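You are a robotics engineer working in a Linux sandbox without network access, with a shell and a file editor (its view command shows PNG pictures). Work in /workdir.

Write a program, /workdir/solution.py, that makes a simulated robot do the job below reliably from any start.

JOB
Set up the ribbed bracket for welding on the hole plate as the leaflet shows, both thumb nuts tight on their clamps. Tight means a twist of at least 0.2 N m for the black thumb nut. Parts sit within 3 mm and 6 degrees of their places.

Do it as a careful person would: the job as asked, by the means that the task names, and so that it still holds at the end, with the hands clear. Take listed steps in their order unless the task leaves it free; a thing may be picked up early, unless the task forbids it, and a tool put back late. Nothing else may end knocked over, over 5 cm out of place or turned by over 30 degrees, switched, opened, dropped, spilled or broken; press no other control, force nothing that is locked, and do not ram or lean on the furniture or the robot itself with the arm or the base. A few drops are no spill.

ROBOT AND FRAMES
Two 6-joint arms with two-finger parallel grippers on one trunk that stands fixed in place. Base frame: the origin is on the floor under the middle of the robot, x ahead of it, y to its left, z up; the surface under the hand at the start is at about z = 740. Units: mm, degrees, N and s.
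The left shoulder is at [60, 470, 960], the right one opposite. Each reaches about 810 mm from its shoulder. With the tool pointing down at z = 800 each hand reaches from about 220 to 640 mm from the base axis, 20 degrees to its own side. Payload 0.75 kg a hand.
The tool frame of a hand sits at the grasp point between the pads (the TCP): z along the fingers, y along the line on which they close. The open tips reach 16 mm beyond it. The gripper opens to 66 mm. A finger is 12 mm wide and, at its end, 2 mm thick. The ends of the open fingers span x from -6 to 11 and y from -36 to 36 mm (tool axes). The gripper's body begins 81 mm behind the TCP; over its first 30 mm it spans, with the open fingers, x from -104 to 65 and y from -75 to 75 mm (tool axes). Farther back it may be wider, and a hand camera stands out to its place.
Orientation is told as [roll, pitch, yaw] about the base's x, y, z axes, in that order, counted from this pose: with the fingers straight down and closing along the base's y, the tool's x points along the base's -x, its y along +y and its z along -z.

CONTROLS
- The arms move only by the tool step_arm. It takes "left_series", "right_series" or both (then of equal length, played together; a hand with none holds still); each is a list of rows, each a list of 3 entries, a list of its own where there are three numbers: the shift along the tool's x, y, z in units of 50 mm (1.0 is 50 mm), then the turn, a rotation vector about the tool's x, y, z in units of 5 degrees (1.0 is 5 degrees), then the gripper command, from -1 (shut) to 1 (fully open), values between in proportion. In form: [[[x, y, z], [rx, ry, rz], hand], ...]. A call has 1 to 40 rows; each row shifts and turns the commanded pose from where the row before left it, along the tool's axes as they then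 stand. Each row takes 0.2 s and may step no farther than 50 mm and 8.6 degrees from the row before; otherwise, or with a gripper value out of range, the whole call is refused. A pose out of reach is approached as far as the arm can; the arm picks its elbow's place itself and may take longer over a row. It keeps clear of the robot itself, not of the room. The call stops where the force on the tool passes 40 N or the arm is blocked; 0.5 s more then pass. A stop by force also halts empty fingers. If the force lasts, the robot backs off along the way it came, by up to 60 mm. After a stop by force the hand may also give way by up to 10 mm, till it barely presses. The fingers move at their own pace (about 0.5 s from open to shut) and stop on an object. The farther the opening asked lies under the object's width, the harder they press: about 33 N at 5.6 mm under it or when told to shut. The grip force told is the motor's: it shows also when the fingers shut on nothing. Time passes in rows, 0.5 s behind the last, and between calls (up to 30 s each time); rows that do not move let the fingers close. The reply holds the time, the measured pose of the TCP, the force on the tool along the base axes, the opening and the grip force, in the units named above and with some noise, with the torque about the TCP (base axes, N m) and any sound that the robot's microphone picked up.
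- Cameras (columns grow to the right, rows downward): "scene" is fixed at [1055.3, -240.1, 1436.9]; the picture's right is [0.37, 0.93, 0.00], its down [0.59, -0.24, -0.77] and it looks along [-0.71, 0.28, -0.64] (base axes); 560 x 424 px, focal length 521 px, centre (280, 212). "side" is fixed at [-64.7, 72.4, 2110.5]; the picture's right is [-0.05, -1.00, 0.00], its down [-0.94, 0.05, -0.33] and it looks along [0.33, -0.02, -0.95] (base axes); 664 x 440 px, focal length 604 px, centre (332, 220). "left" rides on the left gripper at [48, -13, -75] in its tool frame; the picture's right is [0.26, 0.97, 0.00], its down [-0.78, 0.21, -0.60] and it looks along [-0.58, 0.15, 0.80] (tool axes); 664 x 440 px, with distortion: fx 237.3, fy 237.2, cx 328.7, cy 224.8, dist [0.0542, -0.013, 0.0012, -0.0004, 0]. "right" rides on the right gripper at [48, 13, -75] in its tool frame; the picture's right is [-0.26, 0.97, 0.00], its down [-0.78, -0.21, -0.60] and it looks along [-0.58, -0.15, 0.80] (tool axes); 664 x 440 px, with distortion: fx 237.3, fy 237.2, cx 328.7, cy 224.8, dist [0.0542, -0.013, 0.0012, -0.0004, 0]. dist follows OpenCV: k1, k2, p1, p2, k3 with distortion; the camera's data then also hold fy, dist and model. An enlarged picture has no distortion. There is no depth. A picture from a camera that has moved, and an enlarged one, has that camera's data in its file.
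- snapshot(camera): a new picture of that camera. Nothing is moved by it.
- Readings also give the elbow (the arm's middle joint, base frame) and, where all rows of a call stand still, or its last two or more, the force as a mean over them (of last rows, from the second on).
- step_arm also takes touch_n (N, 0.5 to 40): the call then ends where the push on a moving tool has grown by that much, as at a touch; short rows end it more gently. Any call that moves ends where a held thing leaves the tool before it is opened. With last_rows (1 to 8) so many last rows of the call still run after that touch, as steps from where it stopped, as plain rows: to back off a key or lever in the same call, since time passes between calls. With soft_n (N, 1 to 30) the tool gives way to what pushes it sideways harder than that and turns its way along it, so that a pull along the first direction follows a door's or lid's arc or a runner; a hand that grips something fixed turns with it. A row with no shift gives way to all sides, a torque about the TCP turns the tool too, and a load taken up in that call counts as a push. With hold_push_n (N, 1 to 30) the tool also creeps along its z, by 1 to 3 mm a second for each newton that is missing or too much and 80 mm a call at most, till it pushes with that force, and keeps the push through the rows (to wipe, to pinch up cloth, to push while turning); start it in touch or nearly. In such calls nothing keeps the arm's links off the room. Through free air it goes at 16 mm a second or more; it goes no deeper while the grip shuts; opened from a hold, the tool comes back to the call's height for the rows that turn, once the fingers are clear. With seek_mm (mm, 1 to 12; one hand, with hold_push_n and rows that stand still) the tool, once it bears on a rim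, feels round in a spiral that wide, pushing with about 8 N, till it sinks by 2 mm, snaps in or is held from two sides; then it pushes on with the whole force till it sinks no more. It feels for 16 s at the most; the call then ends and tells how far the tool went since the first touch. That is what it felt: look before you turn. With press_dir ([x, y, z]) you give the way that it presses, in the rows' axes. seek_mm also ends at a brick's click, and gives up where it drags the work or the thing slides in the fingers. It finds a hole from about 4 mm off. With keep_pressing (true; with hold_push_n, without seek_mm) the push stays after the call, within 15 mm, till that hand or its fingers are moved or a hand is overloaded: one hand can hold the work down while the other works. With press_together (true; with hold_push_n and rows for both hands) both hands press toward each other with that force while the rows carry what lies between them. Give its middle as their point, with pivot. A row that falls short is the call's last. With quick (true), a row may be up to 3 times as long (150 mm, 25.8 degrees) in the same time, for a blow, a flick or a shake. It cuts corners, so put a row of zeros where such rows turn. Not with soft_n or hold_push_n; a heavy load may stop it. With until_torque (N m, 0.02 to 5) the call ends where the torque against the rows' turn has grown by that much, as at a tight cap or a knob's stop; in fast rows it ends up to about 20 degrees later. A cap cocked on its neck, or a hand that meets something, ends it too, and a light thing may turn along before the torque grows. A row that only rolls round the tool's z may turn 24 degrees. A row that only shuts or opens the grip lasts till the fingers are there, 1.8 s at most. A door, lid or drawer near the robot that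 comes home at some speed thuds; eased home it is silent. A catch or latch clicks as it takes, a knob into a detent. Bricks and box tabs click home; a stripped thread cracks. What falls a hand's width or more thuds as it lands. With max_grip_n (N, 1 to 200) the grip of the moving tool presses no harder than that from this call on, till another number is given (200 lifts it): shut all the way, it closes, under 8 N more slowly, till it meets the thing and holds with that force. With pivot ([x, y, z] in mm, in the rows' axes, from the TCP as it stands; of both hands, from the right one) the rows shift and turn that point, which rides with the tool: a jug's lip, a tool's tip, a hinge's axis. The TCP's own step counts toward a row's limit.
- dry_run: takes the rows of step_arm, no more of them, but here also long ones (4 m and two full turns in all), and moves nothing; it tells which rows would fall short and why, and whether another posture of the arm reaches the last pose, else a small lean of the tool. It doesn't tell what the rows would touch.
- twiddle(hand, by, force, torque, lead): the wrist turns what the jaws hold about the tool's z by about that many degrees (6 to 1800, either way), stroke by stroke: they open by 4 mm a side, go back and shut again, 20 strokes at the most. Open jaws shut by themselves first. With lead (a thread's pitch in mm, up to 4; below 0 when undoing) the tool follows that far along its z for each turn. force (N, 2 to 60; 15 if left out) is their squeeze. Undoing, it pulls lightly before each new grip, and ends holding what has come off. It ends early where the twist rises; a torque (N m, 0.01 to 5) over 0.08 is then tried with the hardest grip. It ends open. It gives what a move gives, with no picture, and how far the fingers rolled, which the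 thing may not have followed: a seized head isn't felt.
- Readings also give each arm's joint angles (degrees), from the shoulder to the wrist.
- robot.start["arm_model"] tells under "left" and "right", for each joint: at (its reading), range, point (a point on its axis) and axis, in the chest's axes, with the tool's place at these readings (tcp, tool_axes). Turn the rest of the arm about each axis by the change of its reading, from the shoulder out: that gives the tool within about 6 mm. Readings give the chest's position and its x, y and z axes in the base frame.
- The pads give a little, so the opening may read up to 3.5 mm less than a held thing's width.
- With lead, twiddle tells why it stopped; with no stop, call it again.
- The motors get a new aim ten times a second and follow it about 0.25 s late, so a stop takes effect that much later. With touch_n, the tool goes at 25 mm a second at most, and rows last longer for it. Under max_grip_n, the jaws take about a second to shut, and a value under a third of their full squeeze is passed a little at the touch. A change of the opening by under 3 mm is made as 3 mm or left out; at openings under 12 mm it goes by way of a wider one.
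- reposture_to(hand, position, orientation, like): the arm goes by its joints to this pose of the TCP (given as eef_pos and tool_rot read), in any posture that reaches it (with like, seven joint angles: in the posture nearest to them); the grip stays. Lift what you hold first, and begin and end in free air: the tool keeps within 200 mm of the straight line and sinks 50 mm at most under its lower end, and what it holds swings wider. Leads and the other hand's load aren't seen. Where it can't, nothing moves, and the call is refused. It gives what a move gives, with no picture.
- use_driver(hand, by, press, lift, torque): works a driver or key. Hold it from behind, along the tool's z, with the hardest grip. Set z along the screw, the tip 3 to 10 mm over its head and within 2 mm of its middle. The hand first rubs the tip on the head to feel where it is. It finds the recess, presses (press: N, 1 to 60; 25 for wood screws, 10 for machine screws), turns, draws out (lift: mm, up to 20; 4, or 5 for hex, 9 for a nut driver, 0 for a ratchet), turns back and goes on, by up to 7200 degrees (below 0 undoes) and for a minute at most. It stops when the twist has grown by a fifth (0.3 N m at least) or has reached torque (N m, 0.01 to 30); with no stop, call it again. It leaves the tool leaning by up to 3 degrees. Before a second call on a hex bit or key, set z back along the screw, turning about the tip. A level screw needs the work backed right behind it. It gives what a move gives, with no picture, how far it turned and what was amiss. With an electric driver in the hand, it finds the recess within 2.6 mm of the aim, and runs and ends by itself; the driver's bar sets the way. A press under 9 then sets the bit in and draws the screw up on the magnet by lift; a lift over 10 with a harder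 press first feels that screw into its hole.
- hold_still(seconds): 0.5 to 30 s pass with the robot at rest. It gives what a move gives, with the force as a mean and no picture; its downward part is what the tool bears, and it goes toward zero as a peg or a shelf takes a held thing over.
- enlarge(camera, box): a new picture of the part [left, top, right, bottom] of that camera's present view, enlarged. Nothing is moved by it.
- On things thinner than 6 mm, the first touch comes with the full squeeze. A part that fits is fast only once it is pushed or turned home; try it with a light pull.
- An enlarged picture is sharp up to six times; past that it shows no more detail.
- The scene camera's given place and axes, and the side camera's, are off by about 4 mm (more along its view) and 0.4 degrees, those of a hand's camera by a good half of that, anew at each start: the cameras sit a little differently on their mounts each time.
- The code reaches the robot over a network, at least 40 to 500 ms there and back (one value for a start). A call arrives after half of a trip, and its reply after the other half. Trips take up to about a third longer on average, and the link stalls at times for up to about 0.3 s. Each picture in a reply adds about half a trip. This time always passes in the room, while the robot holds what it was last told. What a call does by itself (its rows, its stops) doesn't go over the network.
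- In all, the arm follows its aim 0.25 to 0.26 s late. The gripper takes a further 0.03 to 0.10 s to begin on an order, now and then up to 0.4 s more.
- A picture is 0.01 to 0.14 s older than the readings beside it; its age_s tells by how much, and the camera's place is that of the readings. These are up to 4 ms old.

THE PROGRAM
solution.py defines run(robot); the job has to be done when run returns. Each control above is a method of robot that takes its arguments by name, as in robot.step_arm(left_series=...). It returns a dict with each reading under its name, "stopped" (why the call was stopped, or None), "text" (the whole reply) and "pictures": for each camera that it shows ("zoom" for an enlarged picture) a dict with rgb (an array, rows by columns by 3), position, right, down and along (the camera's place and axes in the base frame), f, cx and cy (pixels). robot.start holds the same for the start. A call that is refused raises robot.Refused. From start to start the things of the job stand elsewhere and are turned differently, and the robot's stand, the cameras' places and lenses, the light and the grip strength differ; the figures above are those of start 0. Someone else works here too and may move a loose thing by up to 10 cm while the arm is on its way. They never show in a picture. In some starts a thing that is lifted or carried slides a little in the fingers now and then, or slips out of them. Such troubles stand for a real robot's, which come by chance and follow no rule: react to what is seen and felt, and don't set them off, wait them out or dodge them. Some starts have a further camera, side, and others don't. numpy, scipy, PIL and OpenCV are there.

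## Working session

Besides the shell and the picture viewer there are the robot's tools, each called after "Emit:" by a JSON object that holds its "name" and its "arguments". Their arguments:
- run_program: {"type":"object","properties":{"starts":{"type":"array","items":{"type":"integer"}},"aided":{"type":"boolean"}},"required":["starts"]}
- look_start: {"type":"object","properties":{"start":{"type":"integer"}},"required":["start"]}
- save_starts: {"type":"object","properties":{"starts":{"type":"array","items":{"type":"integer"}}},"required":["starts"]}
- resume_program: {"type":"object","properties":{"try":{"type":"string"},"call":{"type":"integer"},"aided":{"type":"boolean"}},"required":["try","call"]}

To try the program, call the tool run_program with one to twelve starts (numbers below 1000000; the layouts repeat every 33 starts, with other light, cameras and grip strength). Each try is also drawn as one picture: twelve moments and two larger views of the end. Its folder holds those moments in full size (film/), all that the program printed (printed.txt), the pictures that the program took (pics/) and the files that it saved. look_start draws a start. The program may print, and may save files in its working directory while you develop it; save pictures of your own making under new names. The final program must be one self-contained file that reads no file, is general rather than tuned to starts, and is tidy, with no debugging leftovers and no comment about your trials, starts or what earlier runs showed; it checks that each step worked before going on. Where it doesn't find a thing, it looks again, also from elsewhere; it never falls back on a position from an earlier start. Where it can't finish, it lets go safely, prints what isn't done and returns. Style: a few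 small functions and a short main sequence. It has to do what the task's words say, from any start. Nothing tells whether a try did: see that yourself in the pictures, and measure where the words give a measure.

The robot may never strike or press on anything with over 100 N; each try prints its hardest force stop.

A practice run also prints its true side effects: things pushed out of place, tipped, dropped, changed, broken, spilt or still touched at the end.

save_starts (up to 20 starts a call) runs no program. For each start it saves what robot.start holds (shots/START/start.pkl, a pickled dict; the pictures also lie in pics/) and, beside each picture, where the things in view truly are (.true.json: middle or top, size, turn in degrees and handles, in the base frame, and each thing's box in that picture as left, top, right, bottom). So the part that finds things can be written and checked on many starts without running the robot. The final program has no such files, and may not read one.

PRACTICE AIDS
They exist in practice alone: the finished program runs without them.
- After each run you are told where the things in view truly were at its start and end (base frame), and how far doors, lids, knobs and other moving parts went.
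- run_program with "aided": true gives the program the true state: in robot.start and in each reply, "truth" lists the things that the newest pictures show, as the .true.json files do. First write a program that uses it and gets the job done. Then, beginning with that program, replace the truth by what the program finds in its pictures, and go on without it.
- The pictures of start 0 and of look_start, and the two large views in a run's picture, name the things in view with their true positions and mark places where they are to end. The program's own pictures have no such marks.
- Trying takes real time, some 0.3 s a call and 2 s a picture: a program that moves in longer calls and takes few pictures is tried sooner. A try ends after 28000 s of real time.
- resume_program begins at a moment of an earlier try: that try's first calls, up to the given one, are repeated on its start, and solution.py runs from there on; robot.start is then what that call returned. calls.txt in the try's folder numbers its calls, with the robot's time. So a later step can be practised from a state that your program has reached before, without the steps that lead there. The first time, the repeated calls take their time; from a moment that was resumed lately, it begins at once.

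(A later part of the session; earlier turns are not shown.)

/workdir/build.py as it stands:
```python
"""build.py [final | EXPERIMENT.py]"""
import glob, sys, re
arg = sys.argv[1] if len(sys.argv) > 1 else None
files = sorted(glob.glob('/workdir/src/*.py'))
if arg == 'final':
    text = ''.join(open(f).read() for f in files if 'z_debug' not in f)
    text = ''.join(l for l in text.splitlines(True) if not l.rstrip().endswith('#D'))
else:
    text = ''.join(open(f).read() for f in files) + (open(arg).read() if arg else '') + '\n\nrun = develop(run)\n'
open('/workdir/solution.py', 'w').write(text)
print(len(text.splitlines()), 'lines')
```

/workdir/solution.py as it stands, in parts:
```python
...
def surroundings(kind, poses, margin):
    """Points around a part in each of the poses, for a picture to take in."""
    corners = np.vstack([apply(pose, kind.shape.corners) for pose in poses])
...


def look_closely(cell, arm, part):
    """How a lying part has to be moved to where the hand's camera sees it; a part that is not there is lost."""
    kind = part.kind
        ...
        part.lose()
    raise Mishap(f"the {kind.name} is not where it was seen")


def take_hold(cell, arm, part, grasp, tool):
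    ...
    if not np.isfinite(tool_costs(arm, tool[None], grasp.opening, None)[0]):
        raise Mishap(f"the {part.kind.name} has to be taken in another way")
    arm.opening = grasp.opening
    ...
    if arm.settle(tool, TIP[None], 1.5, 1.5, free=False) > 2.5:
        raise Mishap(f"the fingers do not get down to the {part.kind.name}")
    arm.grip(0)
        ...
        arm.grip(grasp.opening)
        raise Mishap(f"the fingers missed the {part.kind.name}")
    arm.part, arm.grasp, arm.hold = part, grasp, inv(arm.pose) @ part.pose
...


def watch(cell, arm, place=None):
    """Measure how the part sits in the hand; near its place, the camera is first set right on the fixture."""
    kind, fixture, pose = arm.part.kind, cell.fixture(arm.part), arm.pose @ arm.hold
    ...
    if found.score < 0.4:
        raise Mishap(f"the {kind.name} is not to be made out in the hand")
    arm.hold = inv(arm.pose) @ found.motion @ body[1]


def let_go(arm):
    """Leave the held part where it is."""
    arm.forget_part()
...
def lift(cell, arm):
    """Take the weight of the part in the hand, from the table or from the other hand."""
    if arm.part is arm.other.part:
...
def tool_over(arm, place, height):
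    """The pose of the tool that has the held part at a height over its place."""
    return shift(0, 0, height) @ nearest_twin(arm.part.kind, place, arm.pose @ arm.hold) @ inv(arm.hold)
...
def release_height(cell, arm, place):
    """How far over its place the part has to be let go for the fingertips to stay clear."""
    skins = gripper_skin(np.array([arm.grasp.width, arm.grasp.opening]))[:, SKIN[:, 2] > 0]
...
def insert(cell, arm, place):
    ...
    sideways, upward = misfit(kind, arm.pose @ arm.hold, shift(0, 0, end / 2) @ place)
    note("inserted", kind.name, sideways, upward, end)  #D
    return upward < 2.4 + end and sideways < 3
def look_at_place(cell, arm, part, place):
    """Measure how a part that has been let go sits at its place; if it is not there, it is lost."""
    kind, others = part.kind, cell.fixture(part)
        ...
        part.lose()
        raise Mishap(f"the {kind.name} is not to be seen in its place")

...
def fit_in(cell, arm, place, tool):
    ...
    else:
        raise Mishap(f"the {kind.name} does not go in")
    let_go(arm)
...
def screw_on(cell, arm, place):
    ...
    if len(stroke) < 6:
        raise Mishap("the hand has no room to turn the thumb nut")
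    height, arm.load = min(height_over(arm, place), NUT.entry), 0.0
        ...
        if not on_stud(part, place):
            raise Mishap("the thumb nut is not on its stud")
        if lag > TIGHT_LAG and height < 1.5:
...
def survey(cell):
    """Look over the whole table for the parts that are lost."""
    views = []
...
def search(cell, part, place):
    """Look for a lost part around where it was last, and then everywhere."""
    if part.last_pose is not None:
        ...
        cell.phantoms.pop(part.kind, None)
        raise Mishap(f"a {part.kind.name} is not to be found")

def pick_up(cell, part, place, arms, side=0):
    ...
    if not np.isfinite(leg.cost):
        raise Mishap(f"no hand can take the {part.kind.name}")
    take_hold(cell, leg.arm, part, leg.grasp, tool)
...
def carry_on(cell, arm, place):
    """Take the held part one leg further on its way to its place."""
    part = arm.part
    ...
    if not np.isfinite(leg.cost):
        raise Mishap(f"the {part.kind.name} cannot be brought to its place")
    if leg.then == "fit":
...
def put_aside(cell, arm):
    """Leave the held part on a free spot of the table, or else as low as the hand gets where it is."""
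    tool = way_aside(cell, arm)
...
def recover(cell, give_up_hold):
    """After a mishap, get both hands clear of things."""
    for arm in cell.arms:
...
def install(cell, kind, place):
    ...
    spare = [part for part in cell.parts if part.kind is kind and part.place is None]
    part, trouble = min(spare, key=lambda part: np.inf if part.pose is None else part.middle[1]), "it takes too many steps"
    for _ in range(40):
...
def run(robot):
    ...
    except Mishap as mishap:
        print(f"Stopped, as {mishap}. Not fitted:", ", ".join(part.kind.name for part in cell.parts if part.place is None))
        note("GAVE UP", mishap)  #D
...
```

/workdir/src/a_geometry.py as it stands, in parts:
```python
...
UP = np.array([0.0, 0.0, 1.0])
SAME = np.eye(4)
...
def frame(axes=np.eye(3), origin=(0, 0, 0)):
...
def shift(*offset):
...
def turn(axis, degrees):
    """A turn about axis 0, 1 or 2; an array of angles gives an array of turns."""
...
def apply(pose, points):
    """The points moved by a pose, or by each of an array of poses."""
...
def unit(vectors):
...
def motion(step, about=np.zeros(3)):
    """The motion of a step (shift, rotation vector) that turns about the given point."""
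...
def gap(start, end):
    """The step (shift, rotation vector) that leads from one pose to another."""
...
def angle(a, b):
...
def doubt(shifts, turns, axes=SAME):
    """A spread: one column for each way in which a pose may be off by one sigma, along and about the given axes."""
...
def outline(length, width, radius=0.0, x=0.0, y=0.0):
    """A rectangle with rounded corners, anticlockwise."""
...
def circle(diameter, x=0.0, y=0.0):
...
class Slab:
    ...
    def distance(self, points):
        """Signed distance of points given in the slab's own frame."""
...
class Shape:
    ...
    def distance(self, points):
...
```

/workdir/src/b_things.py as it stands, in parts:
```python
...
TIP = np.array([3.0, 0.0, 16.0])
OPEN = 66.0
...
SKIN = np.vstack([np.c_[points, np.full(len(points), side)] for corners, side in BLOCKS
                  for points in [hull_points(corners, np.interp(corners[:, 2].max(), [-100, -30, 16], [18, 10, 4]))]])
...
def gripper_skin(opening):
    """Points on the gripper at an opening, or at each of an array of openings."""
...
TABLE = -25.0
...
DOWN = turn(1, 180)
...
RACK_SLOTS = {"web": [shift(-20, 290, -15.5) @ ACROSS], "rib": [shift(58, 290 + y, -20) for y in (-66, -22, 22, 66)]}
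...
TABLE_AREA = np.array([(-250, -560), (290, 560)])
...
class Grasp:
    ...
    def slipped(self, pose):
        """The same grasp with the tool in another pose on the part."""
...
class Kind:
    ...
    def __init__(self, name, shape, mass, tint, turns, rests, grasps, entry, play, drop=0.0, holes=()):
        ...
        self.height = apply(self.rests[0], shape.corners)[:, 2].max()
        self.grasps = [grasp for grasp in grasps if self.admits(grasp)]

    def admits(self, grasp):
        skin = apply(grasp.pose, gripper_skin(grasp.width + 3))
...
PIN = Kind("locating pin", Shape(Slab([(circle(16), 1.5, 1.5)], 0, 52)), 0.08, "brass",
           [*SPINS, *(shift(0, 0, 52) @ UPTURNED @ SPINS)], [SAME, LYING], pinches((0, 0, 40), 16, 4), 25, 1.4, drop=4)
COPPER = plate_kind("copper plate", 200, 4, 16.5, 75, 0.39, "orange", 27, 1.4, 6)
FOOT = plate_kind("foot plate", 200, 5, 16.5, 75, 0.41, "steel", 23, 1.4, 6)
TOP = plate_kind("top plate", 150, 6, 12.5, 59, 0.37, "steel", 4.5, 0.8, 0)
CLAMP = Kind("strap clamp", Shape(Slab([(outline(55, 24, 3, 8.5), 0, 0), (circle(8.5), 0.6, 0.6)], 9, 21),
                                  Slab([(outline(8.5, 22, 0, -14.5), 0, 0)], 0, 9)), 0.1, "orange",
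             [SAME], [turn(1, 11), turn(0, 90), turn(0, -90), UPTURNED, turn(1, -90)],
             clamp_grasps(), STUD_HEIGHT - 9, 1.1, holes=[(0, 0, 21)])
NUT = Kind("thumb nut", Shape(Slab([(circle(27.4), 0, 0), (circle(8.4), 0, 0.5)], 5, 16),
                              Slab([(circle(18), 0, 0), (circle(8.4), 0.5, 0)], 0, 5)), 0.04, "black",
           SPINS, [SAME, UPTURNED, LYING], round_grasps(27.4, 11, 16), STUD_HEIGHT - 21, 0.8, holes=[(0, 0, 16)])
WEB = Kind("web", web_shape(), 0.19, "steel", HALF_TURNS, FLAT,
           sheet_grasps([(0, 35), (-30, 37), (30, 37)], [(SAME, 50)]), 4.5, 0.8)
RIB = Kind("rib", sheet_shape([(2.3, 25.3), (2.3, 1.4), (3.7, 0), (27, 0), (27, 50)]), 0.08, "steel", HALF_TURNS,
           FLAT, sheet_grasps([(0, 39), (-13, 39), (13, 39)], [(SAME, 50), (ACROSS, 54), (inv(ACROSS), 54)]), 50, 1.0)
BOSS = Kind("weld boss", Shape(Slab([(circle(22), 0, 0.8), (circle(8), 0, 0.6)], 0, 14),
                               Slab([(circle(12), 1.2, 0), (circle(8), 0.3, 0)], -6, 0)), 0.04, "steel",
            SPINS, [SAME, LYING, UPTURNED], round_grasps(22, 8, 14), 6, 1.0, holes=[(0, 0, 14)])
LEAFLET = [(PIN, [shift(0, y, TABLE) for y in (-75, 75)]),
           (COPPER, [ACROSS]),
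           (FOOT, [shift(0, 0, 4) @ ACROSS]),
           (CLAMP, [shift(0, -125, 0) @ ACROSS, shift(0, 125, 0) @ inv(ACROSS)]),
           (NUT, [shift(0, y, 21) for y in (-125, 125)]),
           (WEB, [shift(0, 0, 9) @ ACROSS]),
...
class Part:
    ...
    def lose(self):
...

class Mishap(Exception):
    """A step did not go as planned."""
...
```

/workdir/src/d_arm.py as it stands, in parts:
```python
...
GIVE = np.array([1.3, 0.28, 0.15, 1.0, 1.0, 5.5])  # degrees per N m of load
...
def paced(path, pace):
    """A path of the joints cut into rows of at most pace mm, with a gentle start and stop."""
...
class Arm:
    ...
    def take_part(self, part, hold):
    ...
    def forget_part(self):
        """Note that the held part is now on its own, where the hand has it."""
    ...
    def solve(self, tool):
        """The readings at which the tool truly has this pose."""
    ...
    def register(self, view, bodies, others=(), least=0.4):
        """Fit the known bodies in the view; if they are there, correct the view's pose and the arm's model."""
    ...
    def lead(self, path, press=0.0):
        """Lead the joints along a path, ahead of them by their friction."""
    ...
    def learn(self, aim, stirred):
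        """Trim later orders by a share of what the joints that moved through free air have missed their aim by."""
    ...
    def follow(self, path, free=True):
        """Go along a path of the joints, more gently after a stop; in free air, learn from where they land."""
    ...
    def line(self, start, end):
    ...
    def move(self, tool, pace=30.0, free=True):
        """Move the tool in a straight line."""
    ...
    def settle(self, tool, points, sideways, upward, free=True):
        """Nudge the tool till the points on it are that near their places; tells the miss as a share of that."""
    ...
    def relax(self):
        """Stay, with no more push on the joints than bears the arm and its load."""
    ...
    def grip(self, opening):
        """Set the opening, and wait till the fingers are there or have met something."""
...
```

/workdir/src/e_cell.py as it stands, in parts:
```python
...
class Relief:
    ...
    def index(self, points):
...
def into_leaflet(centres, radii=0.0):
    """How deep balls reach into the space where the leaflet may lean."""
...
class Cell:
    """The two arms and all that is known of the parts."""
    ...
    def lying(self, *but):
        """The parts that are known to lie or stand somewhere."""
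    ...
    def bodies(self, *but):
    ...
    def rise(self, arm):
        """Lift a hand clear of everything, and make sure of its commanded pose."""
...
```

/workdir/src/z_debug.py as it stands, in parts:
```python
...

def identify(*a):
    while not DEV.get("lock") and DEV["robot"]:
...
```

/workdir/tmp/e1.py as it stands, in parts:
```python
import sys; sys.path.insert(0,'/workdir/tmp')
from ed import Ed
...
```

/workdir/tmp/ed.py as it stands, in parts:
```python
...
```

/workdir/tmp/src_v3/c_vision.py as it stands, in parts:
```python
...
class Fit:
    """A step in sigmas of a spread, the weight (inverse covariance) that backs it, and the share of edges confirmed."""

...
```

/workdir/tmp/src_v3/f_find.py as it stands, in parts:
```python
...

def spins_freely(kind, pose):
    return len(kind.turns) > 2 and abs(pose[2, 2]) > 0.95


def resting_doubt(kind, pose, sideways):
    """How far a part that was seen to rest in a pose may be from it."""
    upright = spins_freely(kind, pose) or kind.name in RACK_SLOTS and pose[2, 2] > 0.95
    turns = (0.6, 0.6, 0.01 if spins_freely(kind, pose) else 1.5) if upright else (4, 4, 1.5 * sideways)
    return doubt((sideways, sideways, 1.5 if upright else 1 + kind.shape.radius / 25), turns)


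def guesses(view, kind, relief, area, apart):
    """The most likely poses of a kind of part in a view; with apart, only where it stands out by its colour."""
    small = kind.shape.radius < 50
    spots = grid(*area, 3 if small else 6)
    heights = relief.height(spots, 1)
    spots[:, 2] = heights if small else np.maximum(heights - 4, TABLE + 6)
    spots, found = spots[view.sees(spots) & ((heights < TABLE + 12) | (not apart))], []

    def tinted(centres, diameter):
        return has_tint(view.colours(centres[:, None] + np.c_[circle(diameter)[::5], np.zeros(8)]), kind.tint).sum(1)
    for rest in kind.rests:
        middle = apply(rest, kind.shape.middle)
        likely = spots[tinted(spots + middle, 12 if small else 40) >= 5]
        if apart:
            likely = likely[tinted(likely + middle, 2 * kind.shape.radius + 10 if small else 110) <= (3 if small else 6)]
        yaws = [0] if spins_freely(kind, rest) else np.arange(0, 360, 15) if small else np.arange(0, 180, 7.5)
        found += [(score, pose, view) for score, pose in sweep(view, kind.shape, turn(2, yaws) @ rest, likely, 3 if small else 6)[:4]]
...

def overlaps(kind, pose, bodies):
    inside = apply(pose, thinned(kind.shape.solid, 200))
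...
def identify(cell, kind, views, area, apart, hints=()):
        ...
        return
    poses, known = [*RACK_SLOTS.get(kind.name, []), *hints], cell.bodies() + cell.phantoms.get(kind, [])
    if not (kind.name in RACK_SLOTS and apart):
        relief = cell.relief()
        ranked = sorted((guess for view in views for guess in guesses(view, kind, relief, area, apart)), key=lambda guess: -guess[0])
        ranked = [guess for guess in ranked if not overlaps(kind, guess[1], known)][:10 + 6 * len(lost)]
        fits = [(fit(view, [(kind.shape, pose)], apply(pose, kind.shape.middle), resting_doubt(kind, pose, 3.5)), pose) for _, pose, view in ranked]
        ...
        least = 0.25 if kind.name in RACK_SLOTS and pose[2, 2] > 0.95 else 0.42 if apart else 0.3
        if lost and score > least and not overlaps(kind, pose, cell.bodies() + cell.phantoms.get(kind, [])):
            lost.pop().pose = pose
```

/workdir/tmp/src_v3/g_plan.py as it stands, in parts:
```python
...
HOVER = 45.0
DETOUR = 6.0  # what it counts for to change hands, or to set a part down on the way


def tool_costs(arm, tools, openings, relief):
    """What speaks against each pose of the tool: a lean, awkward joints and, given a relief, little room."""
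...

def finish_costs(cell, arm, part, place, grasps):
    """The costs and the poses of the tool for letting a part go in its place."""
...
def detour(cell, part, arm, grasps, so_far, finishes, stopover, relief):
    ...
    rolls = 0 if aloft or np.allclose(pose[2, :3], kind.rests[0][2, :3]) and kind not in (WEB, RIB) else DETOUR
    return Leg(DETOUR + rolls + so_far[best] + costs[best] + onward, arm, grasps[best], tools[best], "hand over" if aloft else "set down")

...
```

```bash
cd /workdir; cat > tmp/e2.py <<'EOF'
import sys; sys.path.insert(0,'/workdir/tmp')
from ed import Ed
Ed('b').rep('''        self.grasps = [grasp for grasp in grasps if self.admits(grasp)]
''','''        self.grasps = [grasp for grasp in grasps if self.admits(grasp)]
        self.costs = np.array([grasp.cost for grasp in self.grasps])
''').rep('''class Mishap(Exception):''','''def spins_freely(kind, pose):
    return len(kind.turns) > 2 and abs(pose[2, 2]) > 0.95


def nearest_twin(kind, place, pose):
    """Of the poses that count as the place, the one nearest to the given pose."""
    twin = min(place @ kind.turns, key=lambda twin: norm(gap(twin, pose)[3:]))
    return twin @ turn(2, gap(SAME, inv(twin) @ pose)[5]) if spins_freely(kind, twin) else twin


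def misfit(kind, pose, place):
    """How far a part's corners are from where they are in the place: sideways, and in height."""
    offsets = abs(apply(pose, kind.shape.corners) - apply(nearest_twin(kind, place, pose), kind.shape.corners))
    return norm(offsets[:, :2], axis=1).max(), offsets[:, 2].max()


def sits(part, place):
    return max(misfit(part.kind, part.pose, place)) < 2.5


def engaged(part, place):
    """Whether a part is on or in its mate, so that it only has to be pushed or screwed further down."""
    sideways, upward = (np.inf, np.inf) if place is None else misfit(part.kind, part.pose, place)
    return sideways < 4 and upward < part.kind.entry + (3 if part.kind is NUT else -6)


class Mishap(Exception):''')
f=Ed('f')
f.rep('''def spins_freely(kind, pose):
    return len(kind.turns) > 2 and abs(pose[2, 2]) > 0.95


''','')
f.cut('def overlaps(','def identify(','''def ruled_out(cell, kind, pose):
    """Whether a pose is taken by something else, or has been looked at closely in vain."""
    inside, middle = apply(pose, thinned(kind.shape.solid, 200)), apply(pose, kind.shape.middle)
    return (any(norm(middle - spot) < 8 for spot in cell.phantoms.get(kind, []))
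            or any((shape.distance(apply(inv(there), inside)) < 0).mean() > 0.15 for shape, there in cell.bodies()))


''')
f.rep('''    poses, known = [*RACK_SLOTS.get(kind.name, []), *hints], cell.bodies() + cell.phantoms.get(kind, [])
''','''    poses = [*RACK_SLOTS.get(kind.name, []), *hints]
''').rep('not overlaps(kind, guess[1], known)','not ruled_out(cell, kind, guess[1])').rep('not overlaps(kind, pose, cell.bodies() + cell.phantoms.get(kind, []))','not ruled_out(cell, kind, pose)')

g=Ed('g')
g.cut('def finish_costs(',None,'''def pick_cost(cell, kind, pose, relief):
    """What speaks against taking a part from a pose, for the better arm."""
    return min((grasp_costs(arm, kind, pose, kind.grasps, relief)[0] + kind.costs).min() for arm in cell.arms)


def finish_costs(cell, arm, part, place, grasps):
    """The costs and the poses of the tool for letting a part go in its place."""
    relief = cell.relief(part, also=[(part.kind.shape, place)])
    costs, tools = grasp_costs(arm, part.kind, shift(0, 0, part.kind.drop) @ place, grasps, relief)
    return costs, shift(0, 0, -part.kind.drop) @ tools


def built_before(kind):
    """The bodies that stand on the hole plate by the time a kind of part is due."""
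    return [(earlier.shape, place) for earlier, places in itertools.takewhile(lambda step: step[0] is not kind, LEAFLET) for place in places]


def hemmed_in(cell, part):
    """Whether what is built before a part is due would make it hard to take from where it lies."""
    now, later = (pick_cost(cell, part.kind, part.pose, cell.relief(also=also)) for also in ([], built_before(part.kind)))
    return later > 5 and later >= now + 2


def meeting_poses(arm, kind):
    """Poses low over the table in which a large part can pass from the arm to the other one."""
    middle = apply(arm.base, np.zeros(3))[1]
    return [shift(x, middle + y, 50) @ turn(2, yaw - 90 * arm.side) for x in (-170, -140, -110) for y in (-50, 0, 50)
            for yaw in range(-40, 41, 20) if kind.shape.radius > 35]


def resting_poses(cell, part, arm):
    """Poses on free spots of the table in front of the robot."""
    kind, relief, spots = part.kind, cell.relief(part), apply(arm.base, grid((270, -200), (560, 201), 12))
    spots[:, 2] = TABLE
    for rest in kind.rests:
        for yaw in [0] if spins_freely(kind, rest) else range(0, 360, 45):
            attitude = turn(2, yaw) @ rest
            corners = apply(attitude, thinned(kind.shape.solid, 60))
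            covered = spots[:, None] + np.vstack([corners, corners + 12 * unit(corners)])
            free = spots[((relief.height(covered, -1) <= TABLE) & (covered[..., 0] > TABLE_AREA[0, 0] + 25)).all(1)]
            for ideal in apply(arm.base, [(360, 0, 740), (400, 120, 740), (400, -120, 740)]) if len(free) else ():
                yield shift(*free[norm(free - ideal, axis=1).argmin()]) @ attitude


class Leg:
    """A planned move of a part by one arm with one grasp, as far as the pose `end` of the tool."""

    def __init__(self, cost, arm=None, grasp=None, end=None, then=None):
        self.cost, self.arm, self.grasp, self.end, self.then = cost, arm, grasp, end, then


def detour(cell, part, arm, grasps, so_far, finishes, aloft, pose, relief):
    """The best way on by a stopover, aloft or on the table, for an arm that holds a part in one of the grasps."""
    kind = part.kind
    costs, tools = grasp_costs(arm, kind, pose, grasps, relief, -aloft)
    best, onward = np.argmin(so_far + costs), np.inf
    for taker in [arm.other] if aloft else cell.arms:
        useful = np.flatnonzero(np.isfinite(finishes[taker]))
        if len(useful) and np.isfinite(so_far + costs).any():
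            takes, _ = grasp_costs(taker, kind, pose, [kind.grasps[k] for k in useful], relief, aloft)
            onward = min(onward, (takes + finishes[taker][useful]).min())
    rolls = 0 if aloft or np.allclose(pose[2, :3], kind.rests[0][2, :3]) and kind not in (WEB, RIB) else DETOUR
    return Leg(DETOUR + rolls + so_far[best] + costs[best] + onward, arm, grasps[best], tools[best], "hand over" if aloft else "set down")


def best_detour(cell, part, place, options, to_beat):
    """The best move to a stopover on the way to the place; with no place, to where the part is easy to take again."""
    kind, best = part.kind, to_beat
    finishes = {arm: kind.costs + (0 if place is None else finish_costs(cell, arm, part, place, kind.grasps)[0]) for arm in cell.arms}
    trials = [(*option, finishes, False, pose) for option in options for pose in resting_poses(cell, part, option[0])]
    trials += [(*option, finishes, True, pose) for option in options for pose in meeting_poses(option[0], kind) if place is not None]
    bounds = np.array([detour(cell, part, *trial, None).cost for trial in trials])
    for k in np.argsort(bounds)[:25]:
        if bounds[k] + 1 < best.cost:
            leg = detour(cell, part, *trials[k], cell.relief(part, also=[(kind.shape, trials[k][-1]), *built_before(kind)]))
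            best = min(best, leg, key=lambda leg: leg.cost)
    return best


def best_leg(cell, part, place, options):
    """The best next move, out of options (arm, grasps, their costs so far): to the part's place or to a stopover."""
    best = Leg(np.inf)
    for arm, grasps, so_far in options if place is not None else ():
        costs, tools = finish_costs(cell, arm, part, place, grasps)
        k = np.argmin(so_far + costs)
        best = min(best, Leg(so_far[k] + costs[k], arm, grasps[k], tools[k], "fit"), key=lambda leg: leg.cost)
    if best.cost > DETOUR + 4 and not engaged(part, place):
        best = best_detour(cell, part, place, options, best)
    return best if best.arm or place is None else best_leg(cell, part, None, options)


def plan_carry(cell, arm, place):
    """The next leg for the part that an arm holds."""
    return best_leg(cell, arm.part, place, [(arm, [arm.grasp.slipped(inv(arm.hold))], np.zeros(1))])


def plan_pick(cell, part, place, arms, side=0):
    """The first leg for a part that one of the arms has yet to take, and the pose of the tool that takes it."""
    kind, relief, options, tools = part.kind, cell.relief(part, also=[part.body]), [], {}
    for arm in arms:
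        costs, poses = grasp_costs(arm, kind, part.pose, kind.grasps, relief, side)
        costs += kind.costs + part.failures * RANDOM.random(len(costs))
        useful = np.flatnonzero(np.isfinite(costs))
        tools.update({(arm, kind.grasps[k]): poses[k] for k in useful})
        if len(useful):
            options.append((arm, [kind.grasps[k] for k in useful], costs[useful]))
    leg = best_leg(cell, part, place, options) if options else Leg(np.inf)
    return leg, tools.get((leg.arm, leg.grasp))


def towed(part, hole, pull):
    """Where a part ends up when it is pulled along by a hole: its other end trails."""
    lever = 1.7 * (hole - part.middle) * [1, 1, 0]
    swing = np.degrees(np.arctan2(np.cross(lever, pull)[2], lever @ (lever + pull))) if norm(lever) > 30 else 0
    return motion(np.r_[pull, 0, 0, swing], hole) @ part.pose


def slides_freely(part, poses, relief):
    """Whether a part meets nothing in these poses, and stays on what bears it."""
    points = apply(np.array(poses), thinned(part.kind.shape.solid, 400))
    bottom = points[..., 2].min()
    blocked, borne = (relief.height(points, 2) > bottom + 3).sum(1), (relief.height(points) > bottom - 3).sum(1)
    return blocked.max() <= blocked[0] and blocked[-1] == 0 and borne.min() > 0.8 * borne[0] and not into_leaflet(points, 5).any()


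def plan_tow(cell, part):
    """If a part is very hard to take, a way to pull it to a better spot: the arm, the tool's pose, the hole, the pull."""
    kind, relief, tow = part.kind, cell.relief(part), None
    best = pick_cost(cell, kind, part.pose, cell.relief()) + min(part.failures, 3) - DETOUR - 2
    if best < 3 or part.pose[2, 2] < 0.9:
        return None
    for hole, way, length in itertools.product(kind.holes, circle(2)[::2], (25, 45, 75, 110)):
        hole, pulls = apply(part.pose, hole), np.outer(np.linspace(0, length, 6), [*way, 0])
        if slides_freely(part, [towed(part, hole, pull) for pull in pulls], relief):
            for arm in cell.arms:
                costs = tool_costs(arm, np.array([shift(*hole + pull) @ PROBES for pull in pulls[[0, 3, 5]]]), 0, relief).max(0)
                cost = costs.min() / 2 + length / 60 + part.failures * RANDOM.random()
                if cost < best and (cost := cost + pick_cost(cell, kind, towed(part, hole, pulls[-1]), relief)) < best:
                    best, tow = cost, (arm, shift(*hole) @ PROBES[costs.argmin()], hole, pulls[-1])
    return tow
''')
g.rep('''DETOUR = 6.0  # what it counts for to change hands, or to set a part down on the way
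''','''DETOUR = 6.0  # what it counts for to change hands, or to set a part down on the way
PROBES = np.array([turn(2, yaw) @ turn(1, pitch) @ DOWN @ shift(*[5 * np.sign(pitch), 0, 0] - TIP) for yaw in range(0, 360, 15)
                   for pitch in (-50, -40, -30, -20, 20, 30, 40, 50)])  # the shut fingertips' lowest edge at the origin
''')
EOF
python3 tmp/e2.py
cat > src/h_job.py <<'EOF'


# ---------------------------------------------------------------- picking up

def surroundings(kind, poses, margin):
    """Points around a part in each of the poses, for a picture to take in."""
    corners = np.vstack([apply(pose, kind.shape.corners) for pose in poses])
    return np.vstack([corners + (x, y, 0) for x, y in outline(2 * margin, 2 * margin)])


def look_closely(cell, arm, part):
    """How a lying part has to be moved to where the hand's camera sees it; a part that is not there is lost."""
    kind = part.kind
    view = cell.look(arm, surroundings(kind, [part.pose], 22))
    for sideways in (3, 9):
        spread = resting_doubt(kind, part.pose, sideways)
        spread[2, 2] += 2
        found = fit(view, [part.body], part.middle, spread, cell.bodies(part))
        note("close", kind.name, found, view, [part.body], cell.bodies(part))  #D
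        if found.score > 0.45 and found.count > 40:
            part.pose = found.motion @ part.pose
            return found.motion
    if part is not arm.other.part:
        cell.phantoms.setdefault(kind, []).append(part.middle)
        part.lose()
    raise Mishap(f"the {kind.name} is not where it was seen")


def come_over(cell, arm, part, tool):
    """Bring the open hand over a pose at a part and look; tells where that pose is, as the camera sees the part."""
    arm.opening = OPEN
    cell.travel(arm, shift(0, 0, HOVER) @ tool, polite=part is arm.other.part)
    for _ in range(3):
        before, tool = tool, look_closely(cell, arm, part) @ tool
        if norm(gap(before, tool)) < 7:
            break
        arm.move(shift(0, 0, HOVER) @ tool)
    if not np.isfinite(tool_costs(arm, tool[None], 0, None)[0]):
        raise Mishap(f"the {part.kind.name} has to be taken in another way")
    return tool


def take_hold(cell, arm, part, grasp, tool):
    """Go down on a part and close the fingers on it."""
    tool, arm.opening = come_over(cell, arm, part, tool), grasp.opening
    clearance = apply(part.pose, part.kind.shape.corners)[:, 2].max() - apply(tool, TIP)[2] + 7
    arm.settle(shift(0, 0, clearance) @ tool, TIP[None], 1.5, 4)
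    if arm.settle(tool, TIP[None], 1.5, 1.5, free=False) > 2.5:
        raise Mishap(f"the fingers do not get down to the {part.kind.name}")
    arm.grip(0)
    note("gripped", arm.name, arm.width, grasp.width, gap(tool, arm.pose))  #D
    if not max(grasp.width / 2, grasp.width - 5) < arm.width < grasp.width + 2:
        arm.grip(grasp.opening)
        raise Mishap(f"the fingers missed the {part.kind.name}")
    arm.grasp = grasp
    arm.take_part(part, shift(0, -gap(SAME, inv(arm.pose) @ tool)[1], 0) @ inv(arm.pose) @ part.pose)


def hold_doubts(arm):
    """Doubts on how a part sits in the hand: as it was taken, slid down or swung between the pads, or anyhow."""
    closing = arm.pose[:3, 1]
    level = unit(np.cross(closing, UP))
    axes = frame(np.c_[level, closing, np.cross(level, closing)])
    return doubt((1, 0.6, 1), (0.5, 1.5, 0.6), axes), doubt((1.5, 0.6, 5), (0.6, 6, 0.8), axes), doubt((7, 1, 7), (3, 15, 3), axes)


def watch(cell, arm, place=None):
    """Measure how the part sits in the hand; near its place, the camera is first set right on the fixture."""
    kind, fixture, pose = arm.part.kind, cell.fixture(arm.part), arm.pose @ arm.hold
    view = cell.look(arm, surroundings(kind, [pose], 14) if place is None else surroundings(kind, [pose, place], 50 - kind.shape.radius / 3))
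    if place is not None:
        arm.register(view, fixture, [(kind.shape, pose)])
    body, fits = (kind.shape, arm.pose @ arm.first_hold), []
    for spread in hold_doubts(arm):
        if len(fits) < 2 or max(found.score for found in fits) < 0.6:
            fits.append(fit(view, [body], arm.pose[:3, 3], spread, fixture))
            note("held", kind.name, fits[-1], view, [body], fixture)  #D
    found = max(fits, key=lambda found: found.score - 0.04 * fits.index(found))
    if found.score < 0.4:
        raise Mishap(f"the {kind.name} is not to be made out in the hand")
    arm.part.pose = found.motion @ body[1]
    arm.hold = inv(arm.pose) @ arm.part.pose
    if found is not fits[0]:
        arm.first_hold = arm.hold


def let_go(arm):
    """Leave the held part where it is."""
    arm.forget_part()
    arm.relax()
    arm.grip(arm.grasp.opening)


def withdraw(arm):
    arm.move(shift(0, 0, HOVER) @ arm.pose, 15, free=False)


def lift(cell, arm):
    """Take the weight of the part in the hand, from the table or from the other hand."""
    if arm.part is arm.other.part:
        arm.load = arm.part.kind.mass
        arm.relax()
        let_go(arm.other)
        withdraw(arm.other)
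        cell.park(arm.other)
    else:
        start, arm.load = arm.pose, arm.part.kind.mass
        arm.move(shift(0, 0, 35) @ start, 10, free=False)
    watch(cell, arm)


def tow(cell, part, arm, tool, hole, pull):
    """Pull a part along, with the shut fingertips pressed into a hole of it."""
    note("tow", part.kind.name, arm.name, hole, pull, round(angle(tool[:3, 2], -UP)))  #D
    hole = apply(inv(part.pose), hole)
    tool = come_over(cell, arm, part, tool)
    arm.grip(0)
    arm.settle(shift(0, 0, 7) @ tool, TIP[None], 1, 2.5)
    arm.lead(paced(arm.line(arm.pose, shift(0, 0, -3) @ tool), 4), press=3)
    start = aim = arm.pose
    note("probe", gap(tool, arm.pose))  #D
    with suppress(Halt):
        for most in (norm(pull), 25, 15):
            missing = (pull - gap(start, arm.pose)[:3]) * [1, 1, 0]
            before, aim = aim, shift(*missing * min(1, most / norm(missing))) @ aim
            arm.lead(paced(arm.line(before, aim), 5), press=4)
            note("towed", gap(start, arm.pose))  #D
        arm.relax()
    part.pose = towed(part, apply(part.pose, hole), gap(start, arm.pose)[:3] * [1, 1, 0])
    withdraw(arm)


# ---------------------------------------------------------------- putting down and fitting

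def tool_over(arm, place, height):
    """The pose of the tool that has the held part at a height over its place."""
    return shift(0, 0, height) @ nearest_twin(arm.part.kind, place, arm.pose @ arm.hold) @ inv(arm.hold)


def height_over(arm, place):
    return apply(arm.pose @ arm.hold, arm.part.kind.shape.middle)[2] - apply(place, arm.part.kind.shape.middle)[2]


def line_up(cell, arm, place, height):
    """Hold the part at a height right over its place, as the camera sees it."""
    kind = arm.part.kind
    for _ in range(2):
        watch(cell, arm, place)
        arm.settle(tool_over(arm, place, height), apply(arm.hold, kind.shape.corners), kind.play, 2.5, free=height > kind.entry + 2)


def release_height(cell, arm, place):
    """How far over its place the part has to be let go for the fingertips to stay clear."""
    skins = gripper_skin(np.array([arm.grasp.width, arm.grasp.opening]))[:, SKIN[:, 2] > 0]
    tips = apply(tool_over(arm, place, 0), skins.reshape(-1, 3))
    return float(np.clip((cell.relief(arm.part).height(tips, 1) + 0.5 - tips[:, 2]).max(), 0, arm.part.kind.drop))


def sink(arm, place, end, most):
    """Lower the part step by step to a height over its place, or till it trails the hand's aim by the most allowed."""
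    aim = height = height_over(arm, place)
    while height > end + 1.2 and height - aim < most - 1:
        aim = max(aim - 10, end - 3) if height - aim < 2.5 else max(aim - 5, height - most)
        arm.move(tool_over(arm, place, aim), 6, free=False)
        height = height_over(arm, place)
        note("sink", arm.part.kind.name, end, aim, height, gap(tool_over(arm, place, height), arm.pose))  #D
    return height <= end + 1.2


def insert(cell, arm, place):
    """Lower the part into its place; where it catches, ease it up, line it up anew and try a little aside."""
    kind = arm.part.kind
    for tries in range(6):
        line_up(cell, arm, place, min(height_over(arm, place) + 4.5, kind.entry + 5))
        end, aside = release_height(cell, arm, place), 0.3 * tries * kind.play * circle(2)[RANDOM.integers(40)]
        if sink(arm, shift(*aside, 0) @ place, end, 9 + 2 * tries) and kind.entry > 10:
            return
        watch(cell, arm, place)
        sideways, upward = misfit(kind, arm.part.pose, shift(0, 0, end / 2) @ place)
        note("inserted", kind.name, sideways, upward, end)  #D
        if upward < 2.2 + end / 2 and sideways < 3:
            return
        arm.move(tool_over(arm, place, height_over(arm, place) + 4.5), 6, free=False)
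    raise Mishap(f"the {kind.name} does not go in")


def look_at_place(cell, arm, part, place):
    """Measure how a part that has been let go sits at its place; if it is not there, it is lost."""
    kind, others = part.kind, cell.fixture(part)
    view = cell.look(arm, surroundings(kind, [place], 50 - kind.shape.radius / 3))
    twin = nearest_twin(kind, place, part.pose)
    arm.register(view, others, [(kind.shape, twin)])
    spread = doubt((1, 1, 2), (1.5, 1.5, 0.01 if spins_freely(kind, place) else 2))
    poses = [twin] + [part.pose] * (not sits(part, place))
    found, pose = max(((fit(view, [(kind.shape, pose)], apply(pose, kind.shape.middle), spread, others), pose) for pose in poses),
                      key=lambda pair: pair[0].score)
    note("confirm", kind.name, found, view, [(kind.shape, pose)], others)  #D
    part.pose = found.motion @ pose
    note("confirmed", kind.name, np.array(misfit(kind, part.pose, place)), truth(kind))  #D
    if found.score < 0.4:
        part.lose()
        raise Mishap(f"the {kind.name} is not to be seen in its place")


def seat(cell, arm, place):
    """Get the held part from over its place into it, let go and check; a part that is well in is not pulled out again."""
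    part = arm.part
    try:
        insert(cell, arm, place)
    except Mishap as mishap:
        note("CAUGHT", mishap)  #D
        if not arm.part or height_over(arm, place) > max(part.kind.entry - 6, 1.2):
            raise
    let_go(arm)
    withdraw(arm)
    arm.grip(OPEN)
    look_at_place(cell, arm, part, place)
    if not sits(part, place):
        raise Mishap(f"the {part.kind.name} does not sit in its place")


def set_down(cell, arm, tool):
    cell.travel(arm, shift(0, 0, 25) @ tool)
    arm.move(shift(0, 0, -5) @ tool, 5, free=False)
    let_go(arm)
    withdraw(arm)


# ---------------------------------------------------------------- the thumb nuts

SEATED_TWIST = 0.17  # N m; a nut that resists like this twice running has been pulled up till the pads slip on it


def stroke_of(cell, arm, place):
    """The longest clockwise turn about the stud through the tool's pose: poses 5 degrees apart, and the present one's index."""
    tools, middle = place @ turn(2, np.arange(300, -301, -5)) @ inv(place) @ tool_over(arm, place, 0), 60
    costs, elbow = tool_costs(arm, tools, arm.grasp.opening, cell.relief(arm.part)), arm.solve(tools)[:, 2]
    barred = np.flatnonzero(np.r_[True, (costs > min(costs[middle], 8) + 3) | (elbow < min(elbow[middle] - 4, 42)), True]) - 1
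    first, last = barred[barred < middle].max() + 1, barred[barred > middle].min()
    if last - first < 6:
        raise Mishap("the hand has no room to turn the thumb nut")
    return tools[first:last], middle - first


def wind(arm, tools, pieces, twists):
    """Turn the held nut through the poses, piece by piece, and add the twists felt; it ends early when the nut is seated."""
    with suppress(Halt):
        for piece in np.array_split(tools, min(pieces, len(tools))):
            path = paced(np.vstack([arm.q, arm.solve(piece)]), 30)
            arm.lead(path, press=1.5)
            twists.append((path[-1, 5] - arm.q[5]) / GIVE[5] / -arm.pose[2, 2])
            note("wind", twists[-1], arm.twist, arm.width, gap(piece[-1], arm.pose))  #D
            if min(twists[-2:]) > SEATED_TWIST:
                break


def swing_back(arm, part, tools):
    """Take the open fingers back round the nut through the poses, and grip it anew."""
    path = paced(arm.solve(tools), 30)
    stirred = arm.stirred(path)
    try:
        arm.lead(path)
        arm.learn(path[-1], stirred)
    except Halt:
        arm.follow(paced(path[norm(path - arm.q, axis=1).argmin() - len(path) - 1:], 10))
    arm.settle(tools[-1], TIP[None], 3, 2.5)
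    arm.grip(0)
    arm.take_part(part, inv(arm.pose) @ part.pose)


def screw(cell, arm, place, degrees):
    """Turn the held nut down its stud stroke by stroke, by so many degrees or till it is tight; then let go."""
    part, (stroke, at), twists = arm.part, stroke_of(cell, arm, place), [0]
    height, arm.load = min(height_over(arm, place), NUT.entry), 0.0
    arm.move(shift(0, 0, height - 5) @ stroke[at], 4, free=False)
    note("nut", height_over(arm, place), len(stroke), at, gap(shift(0, 0, height) @ stroke[at], arm.pose))  #D
    while True:
        near = height < 2.2 or twists[-1] > SEATED_TWIST
        wind(arm, shift(0, 0, height - 1) @ stroke[at:], max(2, len(stroke) // 8) if near else 1, twists)
        degrees, at, reached = degrees - 5 * (len(stroke) - at), 0, norm(stroke[:, :3, 1] - arm.pose[:3, 1], axis=1).argmin()
        let_go(arm)
        look_at_place(cell, arm, part, shift(0, 0, height) @ place)
        height = part.pose[2, 3] - place[2, 3]
        note("stroke", height, degrees, np.array(twists[-3:]))  #D
        if not engaged(part, place):
            raise Mishap("the thumb nut is not on its stud")
        part.tight = min(twists[-2:]) > SEATED_TWIST and height < 2
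        if part.tight or degrees <= 0:
            break
        if min(twists[-5:]) > SEATED_TWIST:
            raise Mishap("the thumb nut sticks on its stud")
        swing_back(arm, part, shift(0, 0, height) @ stroke[reached::-1])
    withdraw(arm)
    arm.in_step = False


# ---------------------------------------------------------------- the job

SEARCH_ORDER = (WEB, RIB, FOOT, TOP, COPPER, CLAMP, PIN, NUT, BOSS)
MOST_FAILURES = 9


def survey(cell):
    """Look over the whole table for the parts that are lost."""
    views = []
    for arm in cell.arms:
        views += survey_views(cell, arm)
    for apart in (True, False):
        for kind in SEARCH_ORDER:
            identify(cell, kind, views, TABLE_AREA, apart)
    note("found", [(p.kind.name, None if p.pose is None else p.middle.round().tolist()) for p in cell.parts if p.place is None])  #D


def search(cell, part, place):
    """Look for a lost part around where it was last, and then everywhere."""
    if part.last_pose is not None:
        spot = apply(part.last_pose, part.kind.shape.middle) * [1, 1, 0]
        arm = min(cell.arms, key=lambda arm: norm(apply(arm.base @ arm.shoulder, np.zeros(3)) - spot))
        arm.opening, area = OPEN, np.c_[outline(240, 240, 0, *spot[:2]), np.zeros(4)]
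        ways = (0, 0, -1), (0.5, 0, -1), (0, -0.5 * arm.side, -1)
        views = list(filter(None, (cell.go_and_look(arm, area, (300, 380, 460), looking_along(way)) for way in ways)))
        for apart in (True, False):
            identify(cell, part.kind, views, area[[2, 0], :2], apart, [pose for pose in (place, part.last_pose) if pose is not None])
    if part.pose is None:
        survey(cell)
    if part.pose is None:
        cell.phantoms.pop(part.kind, None)
        raise Mishap(f"a {part.kind.name} is not to be found")


def pick_up(cell, part, place, arms, side=0):
    """Take a part with one of the arms; one that is on its mate already is worked home from there."""
    leg, tool = plan_pick(cell, part, place, arms, side)
    note("plan", part.kind.name, leg.cost, leg.arm and (leg.arm.name, leg.then, leg.grasp.point, leg.grasp.width, round(angle(tool[:3, 2], -UP)), round(angle(leg.end[:3, 2], -UP))))  #D
    if not leg.arm:
        raise Mishap(f"no hand can take the {part.kind.name}")
    take_hold(cell, leg.arm, part, leg.grasp, tool)
    if part.kind is NUT and engaged(part, place):
        screw(cell, leg.arm, place, 3000)
    elif engaged(part, place) and part.failures % 4:
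        leg.arm.load = part.kind.mass
        seat(cell, leg.arm, place)
    else:
        lift(cell, leg.arm)


def carry_on(cell, arm, place):
    """Take the held part one leg further on its way to its place."""
    part, leg = arm.part, plan_carry(cell, arm, place)
    note("leg", part.kind.name, leg.cost, leg.then)  #D
    if not leg.arm:
        raise Mishap(f"the {part.kind.name} cannot be brought to its place")
    if leg.then == "set down":
        set_down(cell, arm, leg.end)
    elif leg.then == "hand over":
        cell.travel(arm, leg.end)
        watch(cell, arm)
        pick_up(cell, part, place, [arm.other], side=-np.sign(inv(arm.hold)[0, 3]))
    else:
        cell.travel(arm, shift(0, 0, part.kind.entry + 14) @ leg.end)
        if part.kind is NUT:
            line_up(cell, arm, place, NUT.entry + 5)
            screw(cell, arm, place, 200)
        else:
            seat(cell, arm, place)


def put_aside(cell, arm):
    """Leave the held part on a free spot of the table, or else as low as the hand gets where it is."""
    tool = plan_carry(cell, arm, None).end
    if tool is None:
        corners = apply(arm.pose @ arm.hold, arm.part.kind.shape.corners)
        points = np.vstack([corners, apply(arm.pose, gripper_skin(arm.grasp.opening))])
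        tool = shift(0, 0, (cell.relief(arm.part).height(points, 2) - points[:, 2]).max() + 3) @ arm.pose
    set_down(cell, arm, tool)


def recover(cell, give_up_hold):
    """After a mishap, get both hands clear of things."""
    for arm in sorted(cell.arms, key=lambda arm: arm.load):
        with suppress(Mishap):
            if arm.part and not arm.load:
                let_go(arm)
            cell.rise(arm)
            if arm.part and give_up_hold:
                put_aside(cell, arm)


def has_arrived(cell, part, place):
    if place is None:
        return not hemmed_in(cell, part)
    return part.tight if part.kind is NUT else sits(part, place)


def bring(cell, part, place):
    """Get a part into its place, or with no place out into the open, whatever happens on the way."""
    trouble = "it takes too many steps"
    for _ in range(30):
        holder = next((arm for arm in cell.arms if arm.part is part), None)
        try:
            if holder:
                carry_on(cell, holder, place)
            elif part.pose is None:
                search(cell, part, place)
            elif has_arrived(cell, part, place):
                return
            elif not engaged(part, place) and (plan := plan_tow(cell, part)):
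                tow(cell, part, *plan)
            else:
                pick_up(cell, part, place, cell.arms)
        except Mishap as mishap:
            note("MISHAP", mishap, truth(part.kind))  #D
            part.failures, trouble = part.failures + 1, mishap
            if part.failures > MOST_FAILURES:
                break
            recover(cell, give_up_hold=part.failures % 2 == 0)
    raise Mishap(f"a {part.kind.name} could not be fitted: {trouble}")


def install(cell, kind, place):
    """Fit a part of the kind in the place, taking the parts from right to left as the places are."""
    spare = [part for part in cell.parts if part.kind is kind and part.place is None]
    part = min(spare, key=lambda part: np.inf if part.pose is None else part.middle[1])
    bring(cell, part, place)
    part.place, part.pose = place, part.pose if kind is CLAMP else nearest_twin(kind, place, part.pose)


def prepare(cell):
    """Learn the arms, find all parts, and fetch the small ones that the bracket would hem in."""
    wake_up(cell)
    for arm in cell.arms:
        calibrate(cell, arm)
    survey(cell)
    for part in cell.lying():
        if part.kind in (CLAMP, NUT, BOSS):
            bring(cell, part, None)


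def run(robot):
    cell = Cell(robot)
    try:
        prepare(cell)
        for kind, places in LEAFLET:
            for place in places:
                install(cell, kind, place)
    except Mishap as mishap:
        print(f"Stopped, as {mishap}. Not fitted:", ", ".join(part.kind.name for part in cell.parts if part.place is None))
        note("GAVE UP", mishap)  #D
        recover(cell, give_up_hold=True)
    for arm in cell.arms:
        with suppress(Mishap):
            cell.park(arm)
EOF
python3 build.py; python3 tmp/fake.py
```

```text
2104 lines
undefined set()
unused {'LOG'} {'__getattr__', '__init__'}
```

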